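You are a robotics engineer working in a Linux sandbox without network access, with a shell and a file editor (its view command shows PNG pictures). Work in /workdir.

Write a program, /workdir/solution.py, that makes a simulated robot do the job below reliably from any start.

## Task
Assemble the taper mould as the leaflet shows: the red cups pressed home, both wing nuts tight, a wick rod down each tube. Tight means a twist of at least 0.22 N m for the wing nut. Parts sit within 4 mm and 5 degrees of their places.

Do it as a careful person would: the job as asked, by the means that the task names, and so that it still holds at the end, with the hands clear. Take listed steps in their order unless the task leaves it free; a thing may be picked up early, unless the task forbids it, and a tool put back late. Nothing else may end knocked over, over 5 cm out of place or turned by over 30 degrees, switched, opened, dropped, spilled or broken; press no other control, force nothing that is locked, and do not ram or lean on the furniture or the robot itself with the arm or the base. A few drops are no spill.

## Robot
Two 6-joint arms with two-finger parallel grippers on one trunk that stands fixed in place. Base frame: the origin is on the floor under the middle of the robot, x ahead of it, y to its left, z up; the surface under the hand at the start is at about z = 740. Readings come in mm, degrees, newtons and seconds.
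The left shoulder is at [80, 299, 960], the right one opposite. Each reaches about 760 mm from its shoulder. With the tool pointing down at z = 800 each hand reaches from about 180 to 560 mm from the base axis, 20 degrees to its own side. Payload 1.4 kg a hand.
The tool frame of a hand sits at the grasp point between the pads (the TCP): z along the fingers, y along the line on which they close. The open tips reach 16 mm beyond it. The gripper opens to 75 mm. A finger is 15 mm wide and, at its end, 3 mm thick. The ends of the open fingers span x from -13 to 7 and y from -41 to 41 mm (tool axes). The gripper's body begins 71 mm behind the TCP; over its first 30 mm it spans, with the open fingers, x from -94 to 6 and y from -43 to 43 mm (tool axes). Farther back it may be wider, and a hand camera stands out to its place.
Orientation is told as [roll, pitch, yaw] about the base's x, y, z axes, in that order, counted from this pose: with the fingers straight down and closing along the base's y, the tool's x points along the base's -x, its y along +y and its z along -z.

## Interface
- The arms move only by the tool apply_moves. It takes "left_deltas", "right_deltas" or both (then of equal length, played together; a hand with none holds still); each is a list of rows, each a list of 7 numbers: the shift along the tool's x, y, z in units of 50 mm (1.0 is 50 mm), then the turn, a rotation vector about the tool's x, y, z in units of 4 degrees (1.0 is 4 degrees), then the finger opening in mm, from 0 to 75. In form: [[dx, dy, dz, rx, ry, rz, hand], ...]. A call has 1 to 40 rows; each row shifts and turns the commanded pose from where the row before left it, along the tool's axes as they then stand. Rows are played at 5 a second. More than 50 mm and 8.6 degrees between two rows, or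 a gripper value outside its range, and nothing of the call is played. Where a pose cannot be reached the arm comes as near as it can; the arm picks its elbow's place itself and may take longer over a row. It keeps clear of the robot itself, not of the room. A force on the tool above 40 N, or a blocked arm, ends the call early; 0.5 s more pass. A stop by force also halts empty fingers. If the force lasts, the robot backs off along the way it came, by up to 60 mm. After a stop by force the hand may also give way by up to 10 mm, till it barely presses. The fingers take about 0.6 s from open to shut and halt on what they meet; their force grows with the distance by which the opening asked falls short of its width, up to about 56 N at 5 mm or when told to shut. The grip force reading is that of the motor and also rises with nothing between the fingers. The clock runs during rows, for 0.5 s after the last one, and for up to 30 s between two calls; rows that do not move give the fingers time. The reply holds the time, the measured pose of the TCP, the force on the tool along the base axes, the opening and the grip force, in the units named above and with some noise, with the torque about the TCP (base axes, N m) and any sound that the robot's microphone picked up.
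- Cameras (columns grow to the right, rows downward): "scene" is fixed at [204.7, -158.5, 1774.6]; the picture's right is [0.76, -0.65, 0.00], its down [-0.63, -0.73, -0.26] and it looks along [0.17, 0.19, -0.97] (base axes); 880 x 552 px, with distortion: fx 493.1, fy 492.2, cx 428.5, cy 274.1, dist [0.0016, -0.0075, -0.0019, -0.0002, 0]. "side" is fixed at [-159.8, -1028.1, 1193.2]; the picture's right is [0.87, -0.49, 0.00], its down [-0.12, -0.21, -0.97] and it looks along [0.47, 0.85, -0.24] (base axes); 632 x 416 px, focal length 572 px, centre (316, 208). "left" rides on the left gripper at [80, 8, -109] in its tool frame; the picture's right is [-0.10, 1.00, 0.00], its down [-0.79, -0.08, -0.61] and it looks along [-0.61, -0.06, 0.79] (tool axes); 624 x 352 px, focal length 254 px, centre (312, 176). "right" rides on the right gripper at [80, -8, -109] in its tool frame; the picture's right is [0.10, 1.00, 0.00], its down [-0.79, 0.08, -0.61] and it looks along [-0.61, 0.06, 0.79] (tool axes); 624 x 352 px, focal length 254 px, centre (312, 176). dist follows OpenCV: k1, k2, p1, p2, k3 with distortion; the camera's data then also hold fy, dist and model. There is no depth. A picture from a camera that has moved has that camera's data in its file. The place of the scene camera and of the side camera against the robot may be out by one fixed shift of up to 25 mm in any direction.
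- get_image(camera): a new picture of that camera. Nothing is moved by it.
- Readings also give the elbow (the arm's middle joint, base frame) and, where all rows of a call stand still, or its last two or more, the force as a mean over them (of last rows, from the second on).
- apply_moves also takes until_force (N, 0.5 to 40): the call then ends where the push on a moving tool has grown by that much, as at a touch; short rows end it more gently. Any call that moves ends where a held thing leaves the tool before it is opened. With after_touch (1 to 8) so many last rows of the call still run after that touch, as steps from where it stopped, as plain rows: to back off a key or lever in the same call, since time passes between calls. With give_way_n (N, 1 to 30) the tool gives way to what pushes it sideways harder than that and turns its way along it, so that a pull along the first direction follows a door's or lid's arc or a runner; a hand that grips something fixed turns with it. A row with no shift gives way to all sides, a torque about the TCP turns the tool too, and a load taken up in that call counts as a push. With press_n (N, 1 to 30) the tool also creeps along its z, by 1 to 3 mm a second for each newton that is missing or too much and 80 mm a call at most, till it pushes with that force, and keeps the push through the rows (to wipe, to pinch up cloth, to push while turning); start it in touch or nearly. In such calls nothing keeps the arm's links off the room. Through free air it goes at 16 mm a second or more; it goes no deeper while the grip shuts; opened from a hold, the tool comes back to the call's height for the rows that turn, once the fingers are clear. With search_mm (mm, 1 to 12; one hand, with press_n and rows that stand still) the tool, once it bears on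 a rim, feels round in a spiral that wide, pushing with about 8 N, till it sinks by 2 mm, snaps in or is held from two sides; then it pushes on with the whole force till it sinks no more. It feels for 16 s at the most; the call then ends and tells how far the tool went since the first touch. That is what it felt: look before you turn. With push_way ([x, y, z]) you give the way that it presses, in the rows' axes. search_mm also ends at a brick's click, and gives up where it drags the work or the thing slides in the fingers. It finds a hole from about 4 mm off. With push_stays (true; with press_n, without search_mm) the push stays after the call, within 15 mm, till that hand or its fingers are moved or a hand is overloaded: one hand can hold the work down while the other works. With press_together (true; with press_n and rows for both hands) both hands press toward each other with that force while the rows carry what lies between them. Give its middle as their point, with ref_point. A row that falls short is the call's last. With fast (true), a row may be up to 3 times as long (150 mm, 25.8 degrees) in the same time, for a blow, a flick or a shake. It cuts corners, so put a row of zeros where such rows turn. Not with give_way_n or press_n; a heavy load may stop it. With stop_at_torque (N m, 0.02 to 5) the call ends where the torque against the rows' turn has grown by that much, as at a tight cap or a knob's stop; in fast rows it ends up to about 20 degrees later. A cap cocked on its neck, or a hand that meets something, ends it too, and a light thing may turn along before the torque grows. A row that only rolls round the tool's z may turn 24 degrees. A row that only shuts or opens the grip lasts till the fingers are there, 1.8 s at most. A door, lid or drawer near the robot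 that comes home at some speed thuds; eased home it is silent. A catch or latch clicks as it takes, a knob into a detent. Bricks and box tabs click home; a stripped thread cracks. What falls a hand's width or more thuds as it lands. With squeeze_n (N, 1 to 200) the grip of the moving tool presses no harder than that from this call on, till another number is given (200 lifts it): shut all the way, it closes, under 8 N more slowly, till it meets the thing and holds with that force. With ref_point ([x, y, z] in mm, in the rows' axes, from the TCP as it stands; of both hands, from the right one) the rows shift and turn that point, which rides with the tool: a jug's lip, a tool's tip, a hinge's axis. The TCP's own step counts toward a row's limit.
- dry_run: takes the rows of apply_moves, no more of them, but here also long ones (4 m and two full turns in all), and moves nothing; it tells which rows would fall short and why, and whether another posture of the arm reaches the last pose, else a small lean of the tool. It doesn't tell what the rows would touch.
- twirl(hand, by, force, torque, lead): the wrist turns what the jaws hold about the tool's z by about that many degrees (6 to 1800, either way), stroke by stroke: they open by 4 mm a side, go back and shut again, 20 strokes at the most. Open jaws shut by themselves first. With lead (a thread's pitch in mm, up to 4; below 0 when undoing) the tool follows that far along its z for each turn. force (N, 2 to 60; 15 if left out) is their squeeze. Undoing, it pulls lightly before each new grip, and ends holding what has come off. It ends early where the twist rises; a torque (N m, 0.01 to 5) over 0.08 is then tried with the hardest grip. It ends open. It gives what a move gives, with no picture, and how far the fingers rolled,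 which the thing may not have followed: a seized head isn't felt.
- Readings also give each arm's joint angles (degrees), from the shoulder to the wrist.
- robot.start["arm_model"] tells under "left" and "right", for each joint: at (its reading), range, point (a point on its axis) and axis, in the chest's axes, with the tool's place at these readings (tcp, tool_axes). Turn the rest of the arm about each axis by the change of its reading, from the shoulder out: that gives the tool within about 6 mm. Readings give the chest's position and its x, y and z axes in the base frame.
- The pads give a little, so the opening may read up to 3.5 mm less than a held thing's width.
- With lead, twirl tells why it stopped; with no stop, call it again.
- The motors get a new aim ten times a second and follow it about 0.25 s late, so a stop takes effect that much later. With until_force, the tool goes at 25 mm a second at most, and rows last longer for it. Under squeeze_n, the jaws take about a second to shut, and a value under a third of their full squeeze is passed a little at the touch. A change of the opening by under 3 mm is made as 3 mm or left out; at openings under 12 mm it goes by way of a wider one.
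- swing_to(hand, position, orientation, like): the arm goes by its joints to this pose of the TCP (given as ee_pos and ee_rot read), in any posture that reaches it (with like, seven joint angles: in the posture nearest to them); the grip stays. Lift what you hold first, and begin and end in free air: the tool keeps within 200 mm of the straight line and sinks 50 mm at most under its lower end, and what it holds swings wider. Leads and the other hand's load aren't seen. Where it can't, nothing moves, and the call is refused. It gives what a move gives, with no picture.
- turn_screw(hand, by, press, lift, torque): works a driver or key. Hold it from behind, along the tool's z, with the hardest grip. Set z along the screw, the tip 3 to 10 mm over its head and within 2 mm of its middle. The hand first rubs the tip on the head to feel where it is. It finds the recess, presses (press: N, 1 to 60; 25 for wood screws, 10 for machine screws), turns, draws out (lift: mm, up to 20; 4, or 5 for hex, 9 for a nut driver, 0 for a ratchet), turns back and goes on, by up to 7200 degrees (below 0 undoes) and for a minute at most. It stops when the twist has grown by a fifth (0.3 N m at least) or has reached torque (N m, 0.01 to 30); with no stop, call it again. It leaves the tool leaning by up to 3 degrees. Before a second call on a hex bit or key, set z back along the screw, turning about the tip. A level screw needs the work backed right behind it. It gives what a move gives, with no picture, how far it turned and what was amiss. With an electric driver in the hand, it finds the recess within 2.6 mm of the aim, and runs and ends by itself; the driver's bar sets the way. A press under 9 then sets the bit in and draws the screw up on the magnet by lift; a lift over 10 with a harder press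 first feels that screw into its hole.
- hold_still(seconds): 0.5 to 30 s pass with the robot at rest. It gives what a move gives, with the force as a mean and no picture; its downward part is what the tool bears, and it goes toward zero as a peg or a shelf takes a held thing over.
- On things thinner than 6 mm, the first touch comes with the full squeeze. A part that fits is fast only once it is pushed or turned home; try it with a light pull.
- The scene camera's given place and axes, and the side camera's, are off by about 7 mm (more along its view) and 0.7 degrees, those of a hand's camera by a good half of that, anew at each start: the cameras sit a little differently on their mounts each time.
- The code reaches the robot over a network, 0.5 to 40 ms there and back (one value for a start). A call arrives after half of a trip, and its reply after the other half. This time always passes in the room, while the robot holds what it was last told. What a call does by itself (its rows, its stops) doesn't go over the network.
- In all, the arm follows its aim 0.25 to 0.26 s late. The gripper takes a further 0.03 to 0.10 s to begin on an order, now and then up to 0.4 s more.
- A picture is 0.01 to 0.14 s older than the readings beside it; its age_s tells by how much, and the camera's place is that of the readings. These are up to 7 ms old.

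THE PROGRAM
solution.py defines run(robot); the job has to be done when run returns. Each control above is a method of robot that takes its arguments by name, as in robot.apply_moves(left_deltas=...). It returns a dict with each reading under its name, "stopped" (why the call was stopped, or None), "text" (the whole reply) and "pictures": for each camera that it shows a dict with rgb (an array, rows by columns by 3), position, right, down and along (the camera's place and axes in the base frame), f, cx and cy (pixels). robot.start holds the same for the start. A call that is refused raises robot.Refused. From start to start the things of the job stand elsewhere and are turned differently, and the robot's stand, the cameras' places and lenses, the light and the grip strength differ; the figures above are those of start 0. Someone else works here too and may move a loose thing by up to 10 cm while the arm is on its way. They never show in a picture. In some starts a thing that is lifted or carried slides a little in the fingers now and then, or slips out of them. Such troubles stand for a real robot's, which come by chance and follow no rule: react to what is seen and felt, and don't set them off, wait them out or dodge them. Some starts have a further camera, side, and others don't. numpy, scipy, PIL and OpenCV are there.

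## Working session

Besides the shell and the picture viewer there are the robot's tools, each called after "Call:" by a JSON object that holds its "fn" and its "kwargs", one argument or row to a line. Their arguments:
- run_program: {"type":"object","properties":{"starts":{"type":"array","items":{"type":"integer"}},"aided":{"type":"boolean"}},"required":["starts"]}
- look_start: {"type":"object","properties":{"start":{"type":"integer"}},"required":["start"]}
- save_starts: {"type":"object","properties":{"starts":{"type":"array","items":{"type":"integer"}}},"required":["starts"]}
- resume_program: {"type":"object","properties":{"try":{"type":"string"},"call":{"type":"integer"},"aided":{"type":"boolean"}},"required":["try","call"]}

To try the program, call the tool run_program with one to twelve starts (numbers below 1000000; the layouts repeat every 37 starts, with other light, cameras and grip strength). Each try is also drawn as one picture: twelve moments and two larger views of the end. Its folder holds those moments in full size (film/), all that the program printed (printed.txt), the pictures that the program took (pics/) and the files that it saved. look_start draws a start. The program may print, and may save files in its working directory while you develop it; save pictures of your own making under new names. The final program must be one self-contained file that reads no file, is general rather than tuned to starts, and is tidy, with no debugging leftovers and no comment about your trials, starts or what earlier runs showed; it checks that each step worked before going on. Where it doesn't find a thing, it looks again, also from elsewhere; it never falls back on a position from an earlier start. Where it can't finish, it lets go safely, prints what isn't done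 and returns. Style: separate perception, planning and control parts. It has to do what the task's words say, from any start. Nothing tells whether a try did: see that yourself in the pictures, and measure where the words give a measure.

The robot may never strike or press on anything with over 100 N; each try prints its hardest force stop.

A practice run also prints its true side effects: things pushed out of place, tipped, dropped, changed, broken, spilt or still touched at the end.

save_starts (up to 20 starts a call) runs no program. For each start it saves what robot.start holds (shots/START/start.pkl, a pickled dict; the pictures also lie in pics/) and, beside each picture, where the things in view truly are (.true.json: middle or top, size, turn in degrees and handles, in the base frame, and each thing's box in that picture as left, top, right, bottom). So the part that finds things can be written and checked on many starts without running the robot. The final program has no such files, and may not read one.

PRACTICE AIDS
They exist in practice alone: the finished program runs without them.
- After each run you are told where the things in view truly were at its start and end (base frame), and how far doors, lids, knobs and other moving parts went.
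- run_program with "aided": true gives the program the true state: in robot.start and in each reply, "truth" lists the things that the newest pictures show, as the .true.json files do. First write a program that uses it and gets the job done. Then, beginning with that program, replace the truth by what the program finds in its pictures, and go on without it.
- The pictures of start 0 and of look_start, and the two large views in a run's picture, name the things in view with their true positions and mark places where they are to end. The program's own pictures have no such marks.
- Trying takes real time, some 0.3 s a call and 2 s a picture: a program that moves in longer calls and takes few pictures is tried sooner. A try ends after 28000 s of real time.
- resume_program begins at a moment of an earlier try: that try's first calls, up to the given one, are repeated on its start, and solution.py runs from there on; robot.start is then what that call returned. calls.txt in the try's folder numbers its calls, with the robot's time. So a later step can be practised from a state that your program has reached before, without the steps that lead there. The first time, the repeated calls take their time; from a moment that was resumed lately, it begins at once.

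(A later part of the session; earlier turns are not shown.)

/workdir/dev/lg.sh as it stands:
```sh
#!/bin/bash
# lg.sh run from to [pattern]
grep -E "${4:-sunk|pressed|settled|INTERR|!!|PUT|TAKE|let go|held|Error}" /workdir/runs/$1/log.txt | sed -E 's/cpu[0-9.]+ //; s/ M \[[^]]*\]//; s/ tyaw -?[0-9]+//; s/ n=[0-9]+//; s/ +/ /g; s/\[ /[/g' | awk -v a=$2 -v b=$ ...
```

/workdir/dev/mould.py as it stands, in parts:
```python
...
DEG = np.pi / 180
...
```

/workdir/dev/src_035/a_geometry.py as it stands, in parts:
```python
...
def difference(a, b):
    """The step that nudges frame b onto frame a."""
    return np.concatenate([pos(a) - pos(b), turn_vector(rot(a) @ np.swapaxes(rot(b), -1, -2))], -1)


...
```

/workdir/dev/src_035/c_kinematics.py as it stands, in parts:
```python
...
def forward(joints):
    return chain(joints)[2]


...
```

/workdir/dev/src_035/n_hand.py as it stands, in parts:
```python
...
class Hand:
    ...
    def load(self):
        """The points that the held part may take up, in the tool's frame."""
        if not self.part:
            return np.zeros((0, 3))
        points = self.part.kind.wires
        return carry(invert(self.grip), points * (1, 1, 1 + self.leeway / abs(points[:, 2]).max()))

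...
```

```bash
cd /workdir/dev; cat > t85.py <<'EOF'
from harness import *
# gap (tool-frame) right after shakes/creeps, where the lag should be ~0: look for jumps
run,side=sys.argv[1],sys.argv[2]
R=[r for r in pickle.load(open(f'/workdir/runs/{run}/rec.pkl','rb')) if r[2][0]==side]
a,b=int(sys.argv[3]),int(sys.argv[4])
for r in R:
    if not a<=r[0]<=b: continue
    d=difference(forward(r[3]),forward(r[4]))
    if abs(r[4][0]/DEG-65)<3 or abs(r[4][0]/DEG+65)<3 and abs(r[4][1]/DEG+10)<3: print(r[0],'PARK lag',(r[3]-r[4])/DEG,'bias',r[5]/DEG,'gap',d[:3],d[3:]/DEG)
EOF
OMP_NUM_THREADS=1 python3 t85.py 035_start149 l 0 2000; W=200 ./lg.sh 035_start149 540 700 'INTERR|!!|PUT|TAKE|TURN|let go|LOSE|took|RIDD|stroke|wrench'; sed -n '598,608p;664,672p' /workdir/runs/035_start149/calls.txt | cut -c1-200
```

```text
4 PARK lag [ 0.4 -0.8  0.8 -0.6 -0.1  0.4] bias [0. 0. 0. 0. 0. 0.] gap [-1.4 -0.5 -0.9] [ 0.4 -0.4  0.8]
21 PARK lag [ 0.6 -0.4  0.6 -0.3 -0.3 -0.5] bias [0. 0. 0. 0. 0. 0.] gap [-2.1 -0.2 -1. ] [ 0.1 -0.3  0.1]
239 PARK lag [ 0.3 -0.5  0.5  0.3  0.3  0.5] bias [ 0.   0.1 -0.3 -0.1 -0.1  0. ] gap [-3.1 -2.5 -0.5] [-0.2  0.4  0.9]
456 PARK lag [ 0.2 -0.7  0.8  0.2  0.4 -0.3] bias [ 0.  -0.7 -0.5 -0.1 -0.5  0. ] gap [-3.8 -2.8 -0.9] [-0.   0.5  0. ]
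580 PARK lag [ 0.3 -0.3  0.5  0.5 -0.3 -0.4] bias [ 0.  -0.  -0.3  0.1 -0.   0. ] gap [-2.2 -3.3 -0.8] [-0.6 -0.  -0.1]
606 PARK lag [ 0.5 -0.7  0.5  0.7 -0.2  0.1] bias [ 0.  -0.  -0.3  0.1 -0.   0. ] gap [-3.6 -4.7  0. ] [-0.6  0.1  0.5]
687 PARK lag [ 0.8 -1.1  0.6  1.1 -0.6  0.3] bias [ 0.   0.2 -1.2  1.2 -0.1  1. ] gap [-4.6 -6.9  1.2] [-0.8 -0.3  1. ]
812 PARK lag [ 1.  -1.3  0.7  1.4 -0.9 -0.2] bias [ 0.   0.6 -1.2  1.2  0.1  0.9] gap [-5.5 -8.1  1.5] [-1.1 -0.4  0.6]
850 PARK lag [ 0.9 -0.9  0.6  1.5 -0.7 -0.3] bias [ 0.   0.6 -1.2  1.2  0.1  0.8] gap [-5.7 -7.8  0.9] [-1.3 -0.1  0.5]
876 PARK lag [ 1.1 -1.3  0.9  1.2 -1.  -0.6] bias [ 0.   0.9 -1.2  1.2  0.1  0.8] gap [-5.7 -8.2  0.8] [-1.2 -0.5  0.3]
902 PARK lag [ 1.1 -1.5  1.1  1.  -0.9 -0.4] bias [ 0.   0.7 -1.2  1.2  0.1  0.8] gap [-6.1 -7.9  0.6] [-0.9 -0.5  0.6]
916 PARK lag [ 0.7 -1.3  0.9  1.3 -0.6  0. ] bias [ 0.   0.8 -1.2  1.2  0.1  0.8] gap [-5.1 -8.8  0.5] [-1.1 -0.1  0.6]
930 PARK lag [ 0.8 -1.4  1.1  1.1 -0.7 -0.3] bias [ 0.   0.6 -1.2  1.2  0.2  0.8] gap [-5.4 -8.5  0.3] [-1.  -0.2  0.4]
961 PARK lag [ 0.3 -0.6  0.5  0.3 -0.3 -0.3] bias [ 0.   0.1 -0.1 -0.   0.1  0. ] gap [-2.  -3.2 -0.1] [-0.2 -0.1 -0.1]
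 542 1145 stroke False roll -90 yaw 73 nut [0. 132. 866.7] tilt 0 err [0. 0. -0.3] ttilt 0 tcpz 878.1
 546 1162 stroke False roll -90 yaw -107 nut [0. 132. 866.1] tilt 0 err [0. 0. -0.9] ttilt 0 tcpz 876.8
 550 1179 stroke False roll -90 yaw 73 nut [0. 132. 865.5] tilt 0 err [0. 0. -0.5] ttilt 0 tcpz 876.1
 554 1197 stroke False roll -90 yaw -107 nut [0. 132. 864.8] tilt 0 err [0. 0. -0.2] ttilt 0 tcpz 875.8
 558 1215 stroke False roll -90 yaw 73 nut [0. 132. 864.2] tilt 0 err [0. 0. -0.8] ttilt 0 tcpz 875.5
 562 1233 stroke False roll -89 yaw -107 nut [0. 132. 863.6] tilt 0 err [0. 0. -0.4] ttilt 0 tcpz 874.8
 566 1251 stroke False roll -90 yaw 73 nut [0. 132. 863.3] tilt 0 err [0. 0. -0.7] ttilt 0 tcpz 874.2
 569 1262 !! stopped in row 6 (left hand): the torque grew by the amount asked; the commanded pose is now the measured one
 569 1262 wrench tcp [-1.4 131. 875.5] sl 16 F [-0.8 0.1 -1.9] w 13.7 g 21
 575 1268 wrenched True tcp [-1.9 130.7 875.3] sl 16 F [-0.3 0. 0.3] w 13.2 g 56
 576 1270 stroke True roll 44 yaw 30 nut [0. 132. 863.3] tilt 0 err [0. 0. 0.3] ttilt 0 tcpz 874.3
 580 1278 TAKE right nut [101.8 -234.4 759.3] tilt 120 err [-0.2 0.6 -0.7] ttilt 119 cost 27.0 slant 24 open 39
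 589 1298 took tcp [101.6 -236. 771.3] sl 25 F [0.6 0.1 3.2] w 15.1 g 20
 591 1301 !! stopped in row 4 (right hand): the held thing left the tool; the commanded pose is now the measured one
 591 1301 INTERR Trying again: stopped in row 4 (right hand): the held thing left the tool; the commanded pose is now the measured one.
 593 1304 RIDDANCE cost 2.9 [-103.8 -122.2 763.4] slant 30
 599 1317 let go nut [-103.7 -116.2 762.7] tilt 119 err [-0.7 -5.2 2.7] ttilt 95 tcp [-104.8 -118.9 774.5] sl 31 F [-0.5 0.4 0.7] w 32.6 g 0
 601 1324 TAKE left nut [-103.8 -116.2 759.9] tilt 119 err [-0.8 -5.2 -0.1] ttilt 95 cost 14.6 slant 48 open 54
 603 1330 INTERR Trying again: the part lies otherwise than it seemed.
 606 1340 TAKE right nut [-102.7 -111.5 759.4] tilt 98 err [0.3 -0.5 -0.6] ttilt 95 cost 14.9 slant 36 open 53
 614 1361 !! stopped in row 1 (right hand): the held thing left the tool; the commanded pose is now the measured one
 616 1364 LOSE nut [-102.6 -110.4 760. ] tilt 96 err [-9.6 8.6 0. ] ttilt 95
 616 1364 INTERR Trying again: the fingers shut to 0.0 mm on the wing nut.
 621 1374 LOSE rod [61.4 -351.9 794.5] tilt 126 err [17.4 -31.9 -15.5] ttilt 1
 621 1374 TAKE right nut [-93.3 -117.9 760.4] tilt 95 err [-0.3 1.1 0.4] ttilt 95 cost 13.2 slant 36 open 53
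 623 1383 INTERR Trying again: the part lies otherwise than it seemed.
 625 1387 TAKE right nut [-91.9 -118.3 759.6] tilt 98 err [1.1 0.7 -0.4] ttilt 95 cost 16.6 slant 36 open 53
 629 1391 INTERR Trying again: the part lies otherwise than it seemed.
 631 1396 TAKE right nut [-92.2 -118.9 761.3] tilt 94 err [0.8 0.1 1.3] ttilt 95 cost 14.2 slant 36 open 52
 633 1397 INTERR Trying again: the part lies otherwise than it seemed.
 636 1402 TAKE right nut [-91.9 -118.5 760.5] tilt 96 err [1.1 0.5 0.5] ttilt 95 cost 13.9 slant 36 open 53
 640 1407 INTERR Trying again: the part lies otherwise than it seemed.
 642 1411 TAKE right nut [-92.3 -118.9 761.6] tilt 95 err [0.7 0.1 1.6] ttilt 95 cost 13.7 slant 36 open 52
 650 1426 !! stopped in row 1 (right hand): the held thing left the tool; the commanded pose is now the measured one
 651 1428 took tcp [-97.8 -107.9 770. ] sl 36 F [-0.8 -0.1 0.5] w 9.1 g 28
 653 1430 RIDDANCE cost 3.2 [-104.3 -122.8 761.8] slant 30
 659 1440 let go nut [-105.1 -117.9 763.4] tilt 88 err [-12.1 2.1 3.4] ttilt 95 tcp [-107.6 -107.1 772.5] sl 30 F [0.7 0.8 0.3] w 46.3 g 0
 660 1442 TAKE right nut [-105.1 -117.9 760.4] tilt 95 err [-12.1 2.1 0.4] ttilt 95 cost 12.8 slant 36 open 53
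 662 1443 LOSE nut [-105.1 -117.9 760.4] tilt 95 err [-12.1 2.1 0.4] ttilt 95
 662 1443 INTERR Trying again: the part isn't where it was.
 665 1454 TAKE left nut [-92.7 -119.7 760.8] tilt 91 err [0.3 0.3 0.8] ttilt 95 cost 16.5 slant 36 open 48
 667 1460 INTERR Trying again: the part lies otherwise than it seemed.
 669 1464 TAKE left nut [-93. -120. 759.7] tilt 93 err [0. 0. -0.3] ttilt 95 cost 14.4 slant 40 open 53
 678 1483 took tcp [-89.9 -111.1 769. ] sl 45 F [0.3 0.1 1.4] w 36.2 g 21
 680 1485 PUT Nonew cost 11.3 [-120.4 -30.3 759.7] slant 41
 685 1496 let go nut [-119.3 -26.4 764.5] tilt 11 err [3.7 2.6 1.5] ttilt 0 tcp [-126.7 -30.4 772.8] sl 40 F [-0.9 0.7 0.6] w 47.3 g 0
 687 1506 TAKE right nut [-119.7 -26.6 763.4] tilt 0 err [3.3 2.4 0.4] ttilt 0 cost 1.6 slant 15 open 54
 695 1523 took tcp [-123.7 -30. 769.6] sl 13 F [0.6 -0.4 0.4] w 36.7 g 22
 697 1525 PUT 0 cost 0.4 [0. -132. 866.] slant 16
598 1316.0 s apply_moves
599 1317.0 s apply_moves
600 1318.5 s apply_moves
601 1323.9 s apply_moves
602 1330.0 s apply_moves
603 1330.1 s get_image
604 1332.3 s apply_moves
605 1334.1 s apply_moves
606 1340.5 s apply_moves
607 1347.2 s apply_moves
608 1347.2 s get_image
664 1446.7 s apply_moves
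665 1453.9 s apply_moves
666 1460.1 s apply_moves
667 1460.1 s get_image
668 1462.8 s apply_moves
669 1464.5 s apply_moves
670 1467.7 s apply_moves
671 1467.7 s get_image
672 1470.6 s apply_moves
```

```bash
cd /workdir/dev; W=175 ./lg.sh 035_start157 735 875 'INTERR|!!|PUT|TAKE|let go|confirm|LOSE|took|RIDD|sunk|settled|held|revised|stirred' | head -90; OMP_NUM_THREADS=1 python3 t85.py 035_start157 l 0 2000 | tail -5; OMP_NUM_THREADS=1 python3 t85.py 035_start157 r 0 2000 | tail -5
```

```text
 735 1738 LOSE rod [-24.3 -313.7 800. ] tilt 80
 735 1738 confirm wick rod yaw 18 ev 1.00 0.90 0.69 rod [-4.8 -82.3 833.8] tilt 0 err [-5.8 -3.3 5.8] ttilt 0
 735 1738 TAKE right rod [-4.8 -82.3 833.8] tilt 0 err [-5.8 -3.3 5.8] ttilt 0 cost 1.6 slant 30 open 22
 737 1743 confirm wick rod yaw 15 ev 1.00 0.75 0.68 rod [0. -78. 827.7] tilt 0 err [-1. 1. -0.3] ttilt 0
 737 1743 revised rod [0. -78. 827.7] tilt 0 err [-1. 1. -0.3] ttilt 0
 740 1751 settled [0.8 0.4 -0.4] tcp [-9. -84. 906.] sl 30 F [-0.8 -0.3 -1.1] w 20.8 g 0
 741 1754 sunk [0.5 -1.4 -0.3] tcp [-9.2 -85.7 890.1] sl 30 F [0.3 0.2 0.5] w 20.8 g 0
 742 1756 took tcp [-9.1 -85.9 890.1] sl 30 F [-1.2 0.3 0. ] w 5.3 g 19
 743 1756 look161 r 112/128 s12 m[-0.5 1.1 0.2] hf 18/71 s1 d[0.9 -0.3 0.6 -0.5 -0.4 -0.1] held rod [-4.8 -82.1 833.9] tilt 2 err [-5.8 -4.1 5.9] ttilt 2
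 744 1760 PUT 2 cost 1.0 [0. 26. 874.] slant 30
 746 1763 look162 r 123/134 s2 m[0.1 -0.1 0.3] hf 55/67 s2 d[0.7 -0.6 0.8 -0.2 -0.3 0.4] held rod [1.9 18.6 933. ] tilt 0 err [-6.1 0.6 6. ] ttilt 0
 750 1772 settled [-3.1 0.1 -1.6] tcp [-5.7 23.1 985.4] sl 29 F [0.8 0.9 -0.1] w 5.3 g 20
 751 1772 look163 r 128/135 s1 m[-0.2 -0. 0. ] hf 56/69 s4 d[1. -0.8 0.9 0.8 -0.6 0. ] held rod [-1.9 24.6 929. ] tilt 2 err [-6.9 0.6 6. ] ttilt 1
 755 1780 settled [-0.4 1.3 -0.2] tcp [-3.7 24.1 986.8] sl 29 F [-0.7 0.3 0.6] w 5.3 g 19
 756 1780 look164 r 126/133 s2 m[-0. 0.2 0.4] hf 61/72 s4 d[0.9 -0.8 1. 0.8 -0.4 -0.3] held rod [0.6 25.8 930.6] tilt 2 err [-6.4 0.8 5.6] ttilt 1
 757 1784 sunk [-1.5 -1.6 -4.5] tcp [-3.8 22.1 967.5] sl 28 F [0.8 0.6 -0.1] w 5.3 g 20
 758 1787 sunk [3.8 3.2 8.2] tcp [-0.6 25. 903.1] sl 30 F [-1. -0.1 3.8] w 5.3 g 19
 760 1792 settled [4.8 -1.4 8.6] tcp [-0.5 24.3 903.5] sl 30 F [0. 0.6 2.9] w 5.3 g 20
 761 1795 sunk [7.4 2.5 21.8] tcp [-0.3 24.4 902.6] sl 31 F [-2.9 -1.6 9.5] w 5.3 g 20
 762 1803 stirred 2.0 12.7 tcp [-3.8 21.9 896.7] sl 29 F [0.9 0.3 2.2] w 5.3 g 19
 763 1806 sunk [2.7 -1. 15. ] tcp [-2.6 22.3 895.9] sl 30 F [-3.3 -1.9 4.6] w 5.3 g 20
 764 1814 stirred 3.0 12.4 tcp [-1.6 23.3 896.4] sl 29 F [-0.5 -0.2 4.9] w 5.3 g 19
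 765 1817 sunk [5.6 -0.3 15.1] tcp [-0.4 22.8 896. ] sl 30 F [-1.8 -0.2 7.7] w 5.3 g 20
 766 1825 stirred 4.5 12.5 tcp [-0.1 24.1 896.5] sl 30 F [0.1 0.4 3.7] w 5.3 g 20
 767 1828 sunk [7.3 1. 15.1] tcp [0.3 23.6 895.9] sl 31 F [-0.4 -0.5 6.7] w 5.3 g 20
 768 1836 stirred 6.0 12.1 tcp [0.6 23.3 896.1] sl 30 F [-1.5 0.3 3.3] w 5.3 g 20
 769 1839 sunk [7.5 0.3 14.9] tcp [0.6 23.2 895.8] sl 31 F [-1.3 0. 6.5] w 5.3 g 20
 769 1839 INTERR Trying again: the wick rod doesn't go in.
 771 1843 PUT 2 cost 1.0 [0. 26. 874.] slant 30
 773 1845 look165 r 123/134 s1 m[-0. -0.1 0.2] hf 58/72 s2 d[0.8 -0.6 0.7 0.1 -0.1 -0.1] held rod [2.2 17.2 931.3] tilt 1 err [-2.8 1.2 4.3] ttilt 5
 777 1854 settled [-1.4 -0.4 -5.2] tcp [-3.9 23.3 981.9] sl 28 F [0. -0.4 -0.9] w 5.3 g 20
 778 1854 look166 r 127/135 s2 m[-0.3 0.3 0.2] hf 60/73 s3 d[1. -0.7 0.7 0.4 0.8 0.2] held rod [-0.1 24.4 925.5] tilt 2 err [-2.1 0.4 4.5] ttilt 6
 782 1863 settled [-1.6 -1.4 -3.2] tcp [-4.3 22.7 983.8] sl 29 F [-0.2 -0.6 -0.2] w 5.3 g 20
 783 1863 look167 r 125/134 s2 m[-0.3 0.3 0.2] hf 53/72 s1 d[0.1 -0.5 0.4 0. -1.3 0.1] held rod [-0.4 23.7 927.5] tilt 2 err [-1.4 -0.3 4.5] ttilt 5
 784 1866 sunk [0. -1.1 -4.1] tcp [-3. 22.8 967.9] sl 29 F [0.8 0.4 -0.2] w 5.3 g 20
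 785 1870 sunk [1.7 1.3 3.8] tcp [-2.3 23.8 898.7] sl 29 F [-0.4 0.1 -0.3] w 5.3 g 20
 787 1874 settled [1.7 0.8 1.8] tcp [-3.4 26.3 896.9] sl 29 F [0.7 1. -0.8] w 5.3 g 20
 788 1877 sunk [7.4 3. 15.6] tcp [0.7 24.7 896.4] sl 31 F [0.1 0.6 5.2] w 5.3 g 20
 789 1885 stirred 2.0 12.4 tcp [-0.3 23.5 896.3] sl 30 F [1. 1.1 2.4] w 5.3 g 20
 790 1888 sunk [7. 2. 15.2] tcp [0.6 24.2 896.1] sl 30 F [-1.4 -0.4 4.4] w 5.3 g 20
 791 1896 stirred 3.0 12.1 tcp [-0.4 24.7 896.1] sl 30 F [-0.3 -0.2 3.2] w 5.3 g 20
 792 1899 sunk [7.1 1.7 15.1] tcp [0.4 24.3 896. ] sl 31 F [-2.3 -0.8 3.3] w 5.3 g 20
 793 1907 stirred 4.5 12.2 tcp [-0.7 22.6 896.2] sl 30 F [0.8 -0.7 3.3] w 5.3 g 19
 794 1910 sunk [6.7 -0.8 15. ] tcp [-0. 22.4 895.8] sl 31 F [-0.8 -0.8 6. ] w 5.3 g 20
 795 1918 stirred 6.0 12.5 tcp [-0.9 22.9 896.5] sl 29 F [0.7 0.2 3.3] w 5.3 g 20
 796 1921 sunk [6.4 0.8 15.3] tcp [-0. 23.7 896.1] sl 30 F [-0.4 0.1 4.6] w 5.3 g 19
 796 1921 INTERR Trying again: the wick rod doesn't go in.
 798 1925 PUT 2 cost 1.1 [0. 26. 874.] slant 30
 800 1928 look168 r 119/131 s5 m[0.3 -0.3 0.4] hf 60/73 s3 d[1.1 -0.6 0.7 -0. 1.3 0.1] held rod [3.6 20.2 943. ] tilt 1 err [-2.4 1.2 5. ] ttilt 4
 804 1936 settled [0.1 -1.4 -0.8] tcp [-3.3 22.5 986.2] sl 29 F [-1. -1.5 -1.7] w 5.3 g 20
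 805 1936 look169 r 126/134 s2 m[-0.3 0.3 0.2] hf 56/73 s2 d[1.1 -0.6 0.7 -0. 0.7 0.2] held rod [0.9 23.6 929.9] tilt 1 err [-2.1 -0.4 4.9] ttilt 5
 809 1945 settled [-0.1 -1. -2.1] tcp [-3.4 23. 984.9] sl 29 F [-2.3 -1.9 -1.6] w 5.3 g 20
 810 1945 look170 r 126/134 s12 m[-0.7 0.1 -0.9] hf 59/72 s3 d[1.1 -0.6 0.7 -0.1 0.5 0.5] held rod [0.8 24. 928.5] tilt 1 err [-2.2 0. 4.5] ttilt 5
 811 1948 sunk [-0.5 -1. -1.3] tcp [-4. 22.6 970.7] sl 29 F [-1.5 -2.7 -1.8] w 5.3 g 20
 812 1952 sunk [3.1 1.8 2.8] tcp [-1.1 24.2 897.8] sl 29 F [-1.4 -1.1 -0.9] w 5.3 g 20
 814 1956 settled [3.5 -2.2 1. ] tcp [-1.7 23.5 896. ] sl 29 F [-0.8 -0.5 0.1] w 5.3 g 20
 815 1959 sunk [6.9 2.3 15.2] tcp [0.2 24.4 896. ] sl 31 F [-0.9 -0.6 4.3] w 5.3 g 20
 816 1967 stirred 2.0 12.0 tcp [-1.7 21.3 896. ] sl 29 F [0.7 0.2 2.8] w 5.3 g 19
 817 1970 sunk [5.7 1.7 15. ] tcp [-0.5 24.2 895.8] sl 30 F [-2.4 -1.2 2.5] w 5.3 g 19
 818 1978 stirred 3.0 12.2 tcp [-2.2 22.9 896.2] sl 29 F [-0.1 0.1 1. ] w 5.3 g 19
 819 1981 sunk [6.6 2.3 15.3] tcp [0.3 24.5 896.1] sl 30 F [-1.4 -1.5 3.8] w 5.3 g 20
 820 1990 stirred 4.5 11.9 tcp [-1.1 23.7 895.9] sl 29 F [1.4 1.4 3.5] w 5.3 g 20
 821 1992 sunk [6.3 1. 15.4] tcp [-0.1 23.6 896.2] sl 30 F [-1. 0.4 5.1] w 5.3 g 20
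 822 2001 stirred 6.0 11.5 tcp [-1.2 24.2 895.5] sl 29 F [0. -1.3 1.9] w 5.3 g 20
 823 2003 sunk [5.7 1.3 15.2] tcp [-0.1 24. 896.1] sl 30 F [-0.3 -1.1 5.5] w 5.3 g 19
 823 2003 INTERR Trying again: the wick rod doesn't go in.
 825 2007 PUT 2 cost 1.1 [0. 26. 874.] slant 30
 827 2010 look171 r 123/134 s1 m[0. -0.2 0.2] hf 59/72 s2 d[0.9 -0.7 0.7 0. 1. 0.3] held rod [1.6 19.8 934. ] tilt 0 err [-3.4 0.8 5. ] ttilt 4
 831 2018 settled [-1.4 -0.6 1.3] tcp [-4.8 22.7 988.3] sl 29 F [-0.4 -1.1 0.1] w 5.3 g 20
 832 2018 look172 r 126/134 s1 m[-0.1 0.1 0.2] hf 59/72 s2 d[0.9 -0.6 0.6 -0.1 0.8 0.2] held rod [-0.5 24.1 932. ] tilt 2 err [-2.5 0.1 5. ] ttilt 5
 836 2027 settled [0.3 -1.5 -2.4] tcp [-3. 22.3 984.6] sl 29 F [-1.7 -0.9 -2.3] w 5.3 g 20
 837 2027 look173 r 125/134 s3 m[-0.2 0.4 0.3] hf 57/72 s2 d[1. -0.6 0.8 -0.2 0.5 0.1] held rod [1.3 23.4 928.3] tilt 1 err [-2.7 -0.6 4.3] ttilt 5
 838 2030 sunk [-0. -0.8 -1.5] tcp [-3. 22.6 970.5] sl 29 F [2. 1.1 0.9] w 5.3 g 19
 839 2034 sunk [4. 3.2 2.5] tcp [-0.1 25.3 897.5] sl 29 F [1.2 0.4 0.5] w 5.3 g 20
 841 2039 settled [4.1 -3. 1. ] tcp [-1.1 22.8 896. ] sl 30 F [1. -0.2 0.9] w 5.3 g 20
 842 2042 sunk [6.2 0. 15.1] tcp [-0.3 22.8 895.9] sl 30 F [-0.9 0.8 4.6] w 5.3 g 20
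 843 2050 stirred 2.0 11.6 tcp [-1.6 22.7 895.6] sl 29 F [-1.6 -1. 2.8] w 5.3 g 20
 844 2053 sunk [6.2 2.5 14.8] tcp [-0.3 24.6 895.6] sl 31 F [-2. -1.5 2.4] w 5.3 g 19
 845 2061 stirred 3.0 12.1 tcp [-2.6 22.1 896.1] sl 29 F [1.9 1.4 1.8] w 5.3 g 20
 846 2064 sunk [6.5 2.5 15. ] tcp [0. 24.4 895.8] sl 30 F [-1.1 -0.3 3.9] w 5.3 g 20
 847 2072 stirred 4.5 11.6 tcp [-0.9 23.2 895.6] sl 29 F [0.7 0.6 2.4] w 5.3 g 20
 848 2075 sunk [6. 0.9 15. ] tcp [-0.3 23.1 895.8] sl 30 F [-0.8 -0.6 4.4] w 5.3 g 20
 849 2084 stirred 6.0 11.8 tcp [-2.5 23.4 895.8] sl 29 F [-0.3 0.3 1.6] w 5.3 g 20
 850 2086 sunk [5.6 2.3 15.2] tcp [-0.6 24. 896.1] sl 30 F [-0.6 0.7 5.6] w 5.3 g 20
 850 2086 INTERR Trying again: the wick rod doesn't go in.
 852 2090 PUT 0w cost 10.1 [0. -78. 874.] slant 30
 854 2094 look174 r 125/133 s4 m[-0.3 0.5 0.1] hf 60/73 s1 d[0.7 -0.5 0.6 0.1 0.4 0.1] held rod [2.4 -85.1 936.4] tilt 0 err [-2.6 -2.1 4.4] ttilt 4
 856 2099 settled [-0.1 -0.3 -0.1] tcp [-4.1 -82. 986.8] sl 30 F [0.6 0.5 0.5] w 5.3 g 20
 857 2099 look175 r 139/146 s0 m[-0. -0. -0.] hf 59/71 s2 d[0.7 -0.6 0.7 -0.1 -0.2 -0. ] held rod [0.4 -79.4 930.5] tilt 1 err [-2.6 -0.4 4.5] ttilt 4
 858 2102 sunk [1.1 -0.6 2.1] tcp [-3.6 -82.6 974. ] sl 30 F [-0.2 -1. -0.6] w 5.3 g 20
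225 PARK lag [ 0.1 -0.1  0.2  0.3 -0.3  0.4] bias [ 0.   0.2 -0.6  0.2 -0.  -0. ] gap [-0.1 -2.2 -0.5] [-0.5 -0.2  0.4]
317 PARK lag [ 0.4 -0.4  0.2  0.6  0.6  0.4] bias [ 0.  -0.3  0.4 -0.5 -0.1  0. ] gap [-4.1 -2.1  0.4] [-0.2  0.6  0.9]
504 PARK lag [-0.1 -0.8  0.9  0.1 -0.2  0.4] bias [ 0.   0.2  0.1 -0.  -0.2  0.2] gap [-0.6 -4.6 -1. ] [-0.3 -0.2  0.2]
638 PARK lag [-0.3 -0.9  1.  -0.1 -0.2  0.5] bias [ 0.  -0.1 -0.3  0.2  0.   0.1] gap [ 0.  -4.5 -1.5] [-0.2 -0.2  0.2]
701 PARK lag [ 0.8 -0.4  0.6  0.1  0.4 -0.6] bias [ 0.  -0.1 -0.3  0.2  0.   0.1] gap [-5.4 -0.6 -1.1] [-0.1  0.6  0.3]
254 PARK lag [-0.5 -0.6  0.6  0.5  0.6  0.5] bias [ 0.   0.2 -0.5 -0.1  0.  -0. ] gap [-2.3  4.  -0.2] [ 0.6 -0.3  0.1]
485 PARK lag [-0.4 -1.   0.6  0.5  0.5  0.4] bias [ 0.   0.3 -0.1 -0.1  0.1  0.1] gap [-2.6  4.8  0.8] [ 0.3 -0.3  0.1]
530 PARK lag [-0.9 -1.2 -0.4  1.3  1.   1.2] bias [ 0.  -0.2 -0.4  0.1 -0.3 -0.4] gap [-3.7  4.2  6. ] [ 0.  -0.9  0.4]
698 PARK lag [-0.3 -1.1  0.6  1.3  1.1  0.5] bias [ 0.  -0.6 -0.8  1.  -0.1 -0.7] gap [-2.1  8.7  1.3] [ 1.1 -0.6  0.4]
984 PARK lag [-1.6 -1.7  1.2  1.3  1.4  1.8] bias [ 0.  -0.9 -0.1  0.5  0.4 -0.6] gap [-8.1  8.9  0.7] [ 1.1 -0.6  0.5]
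```

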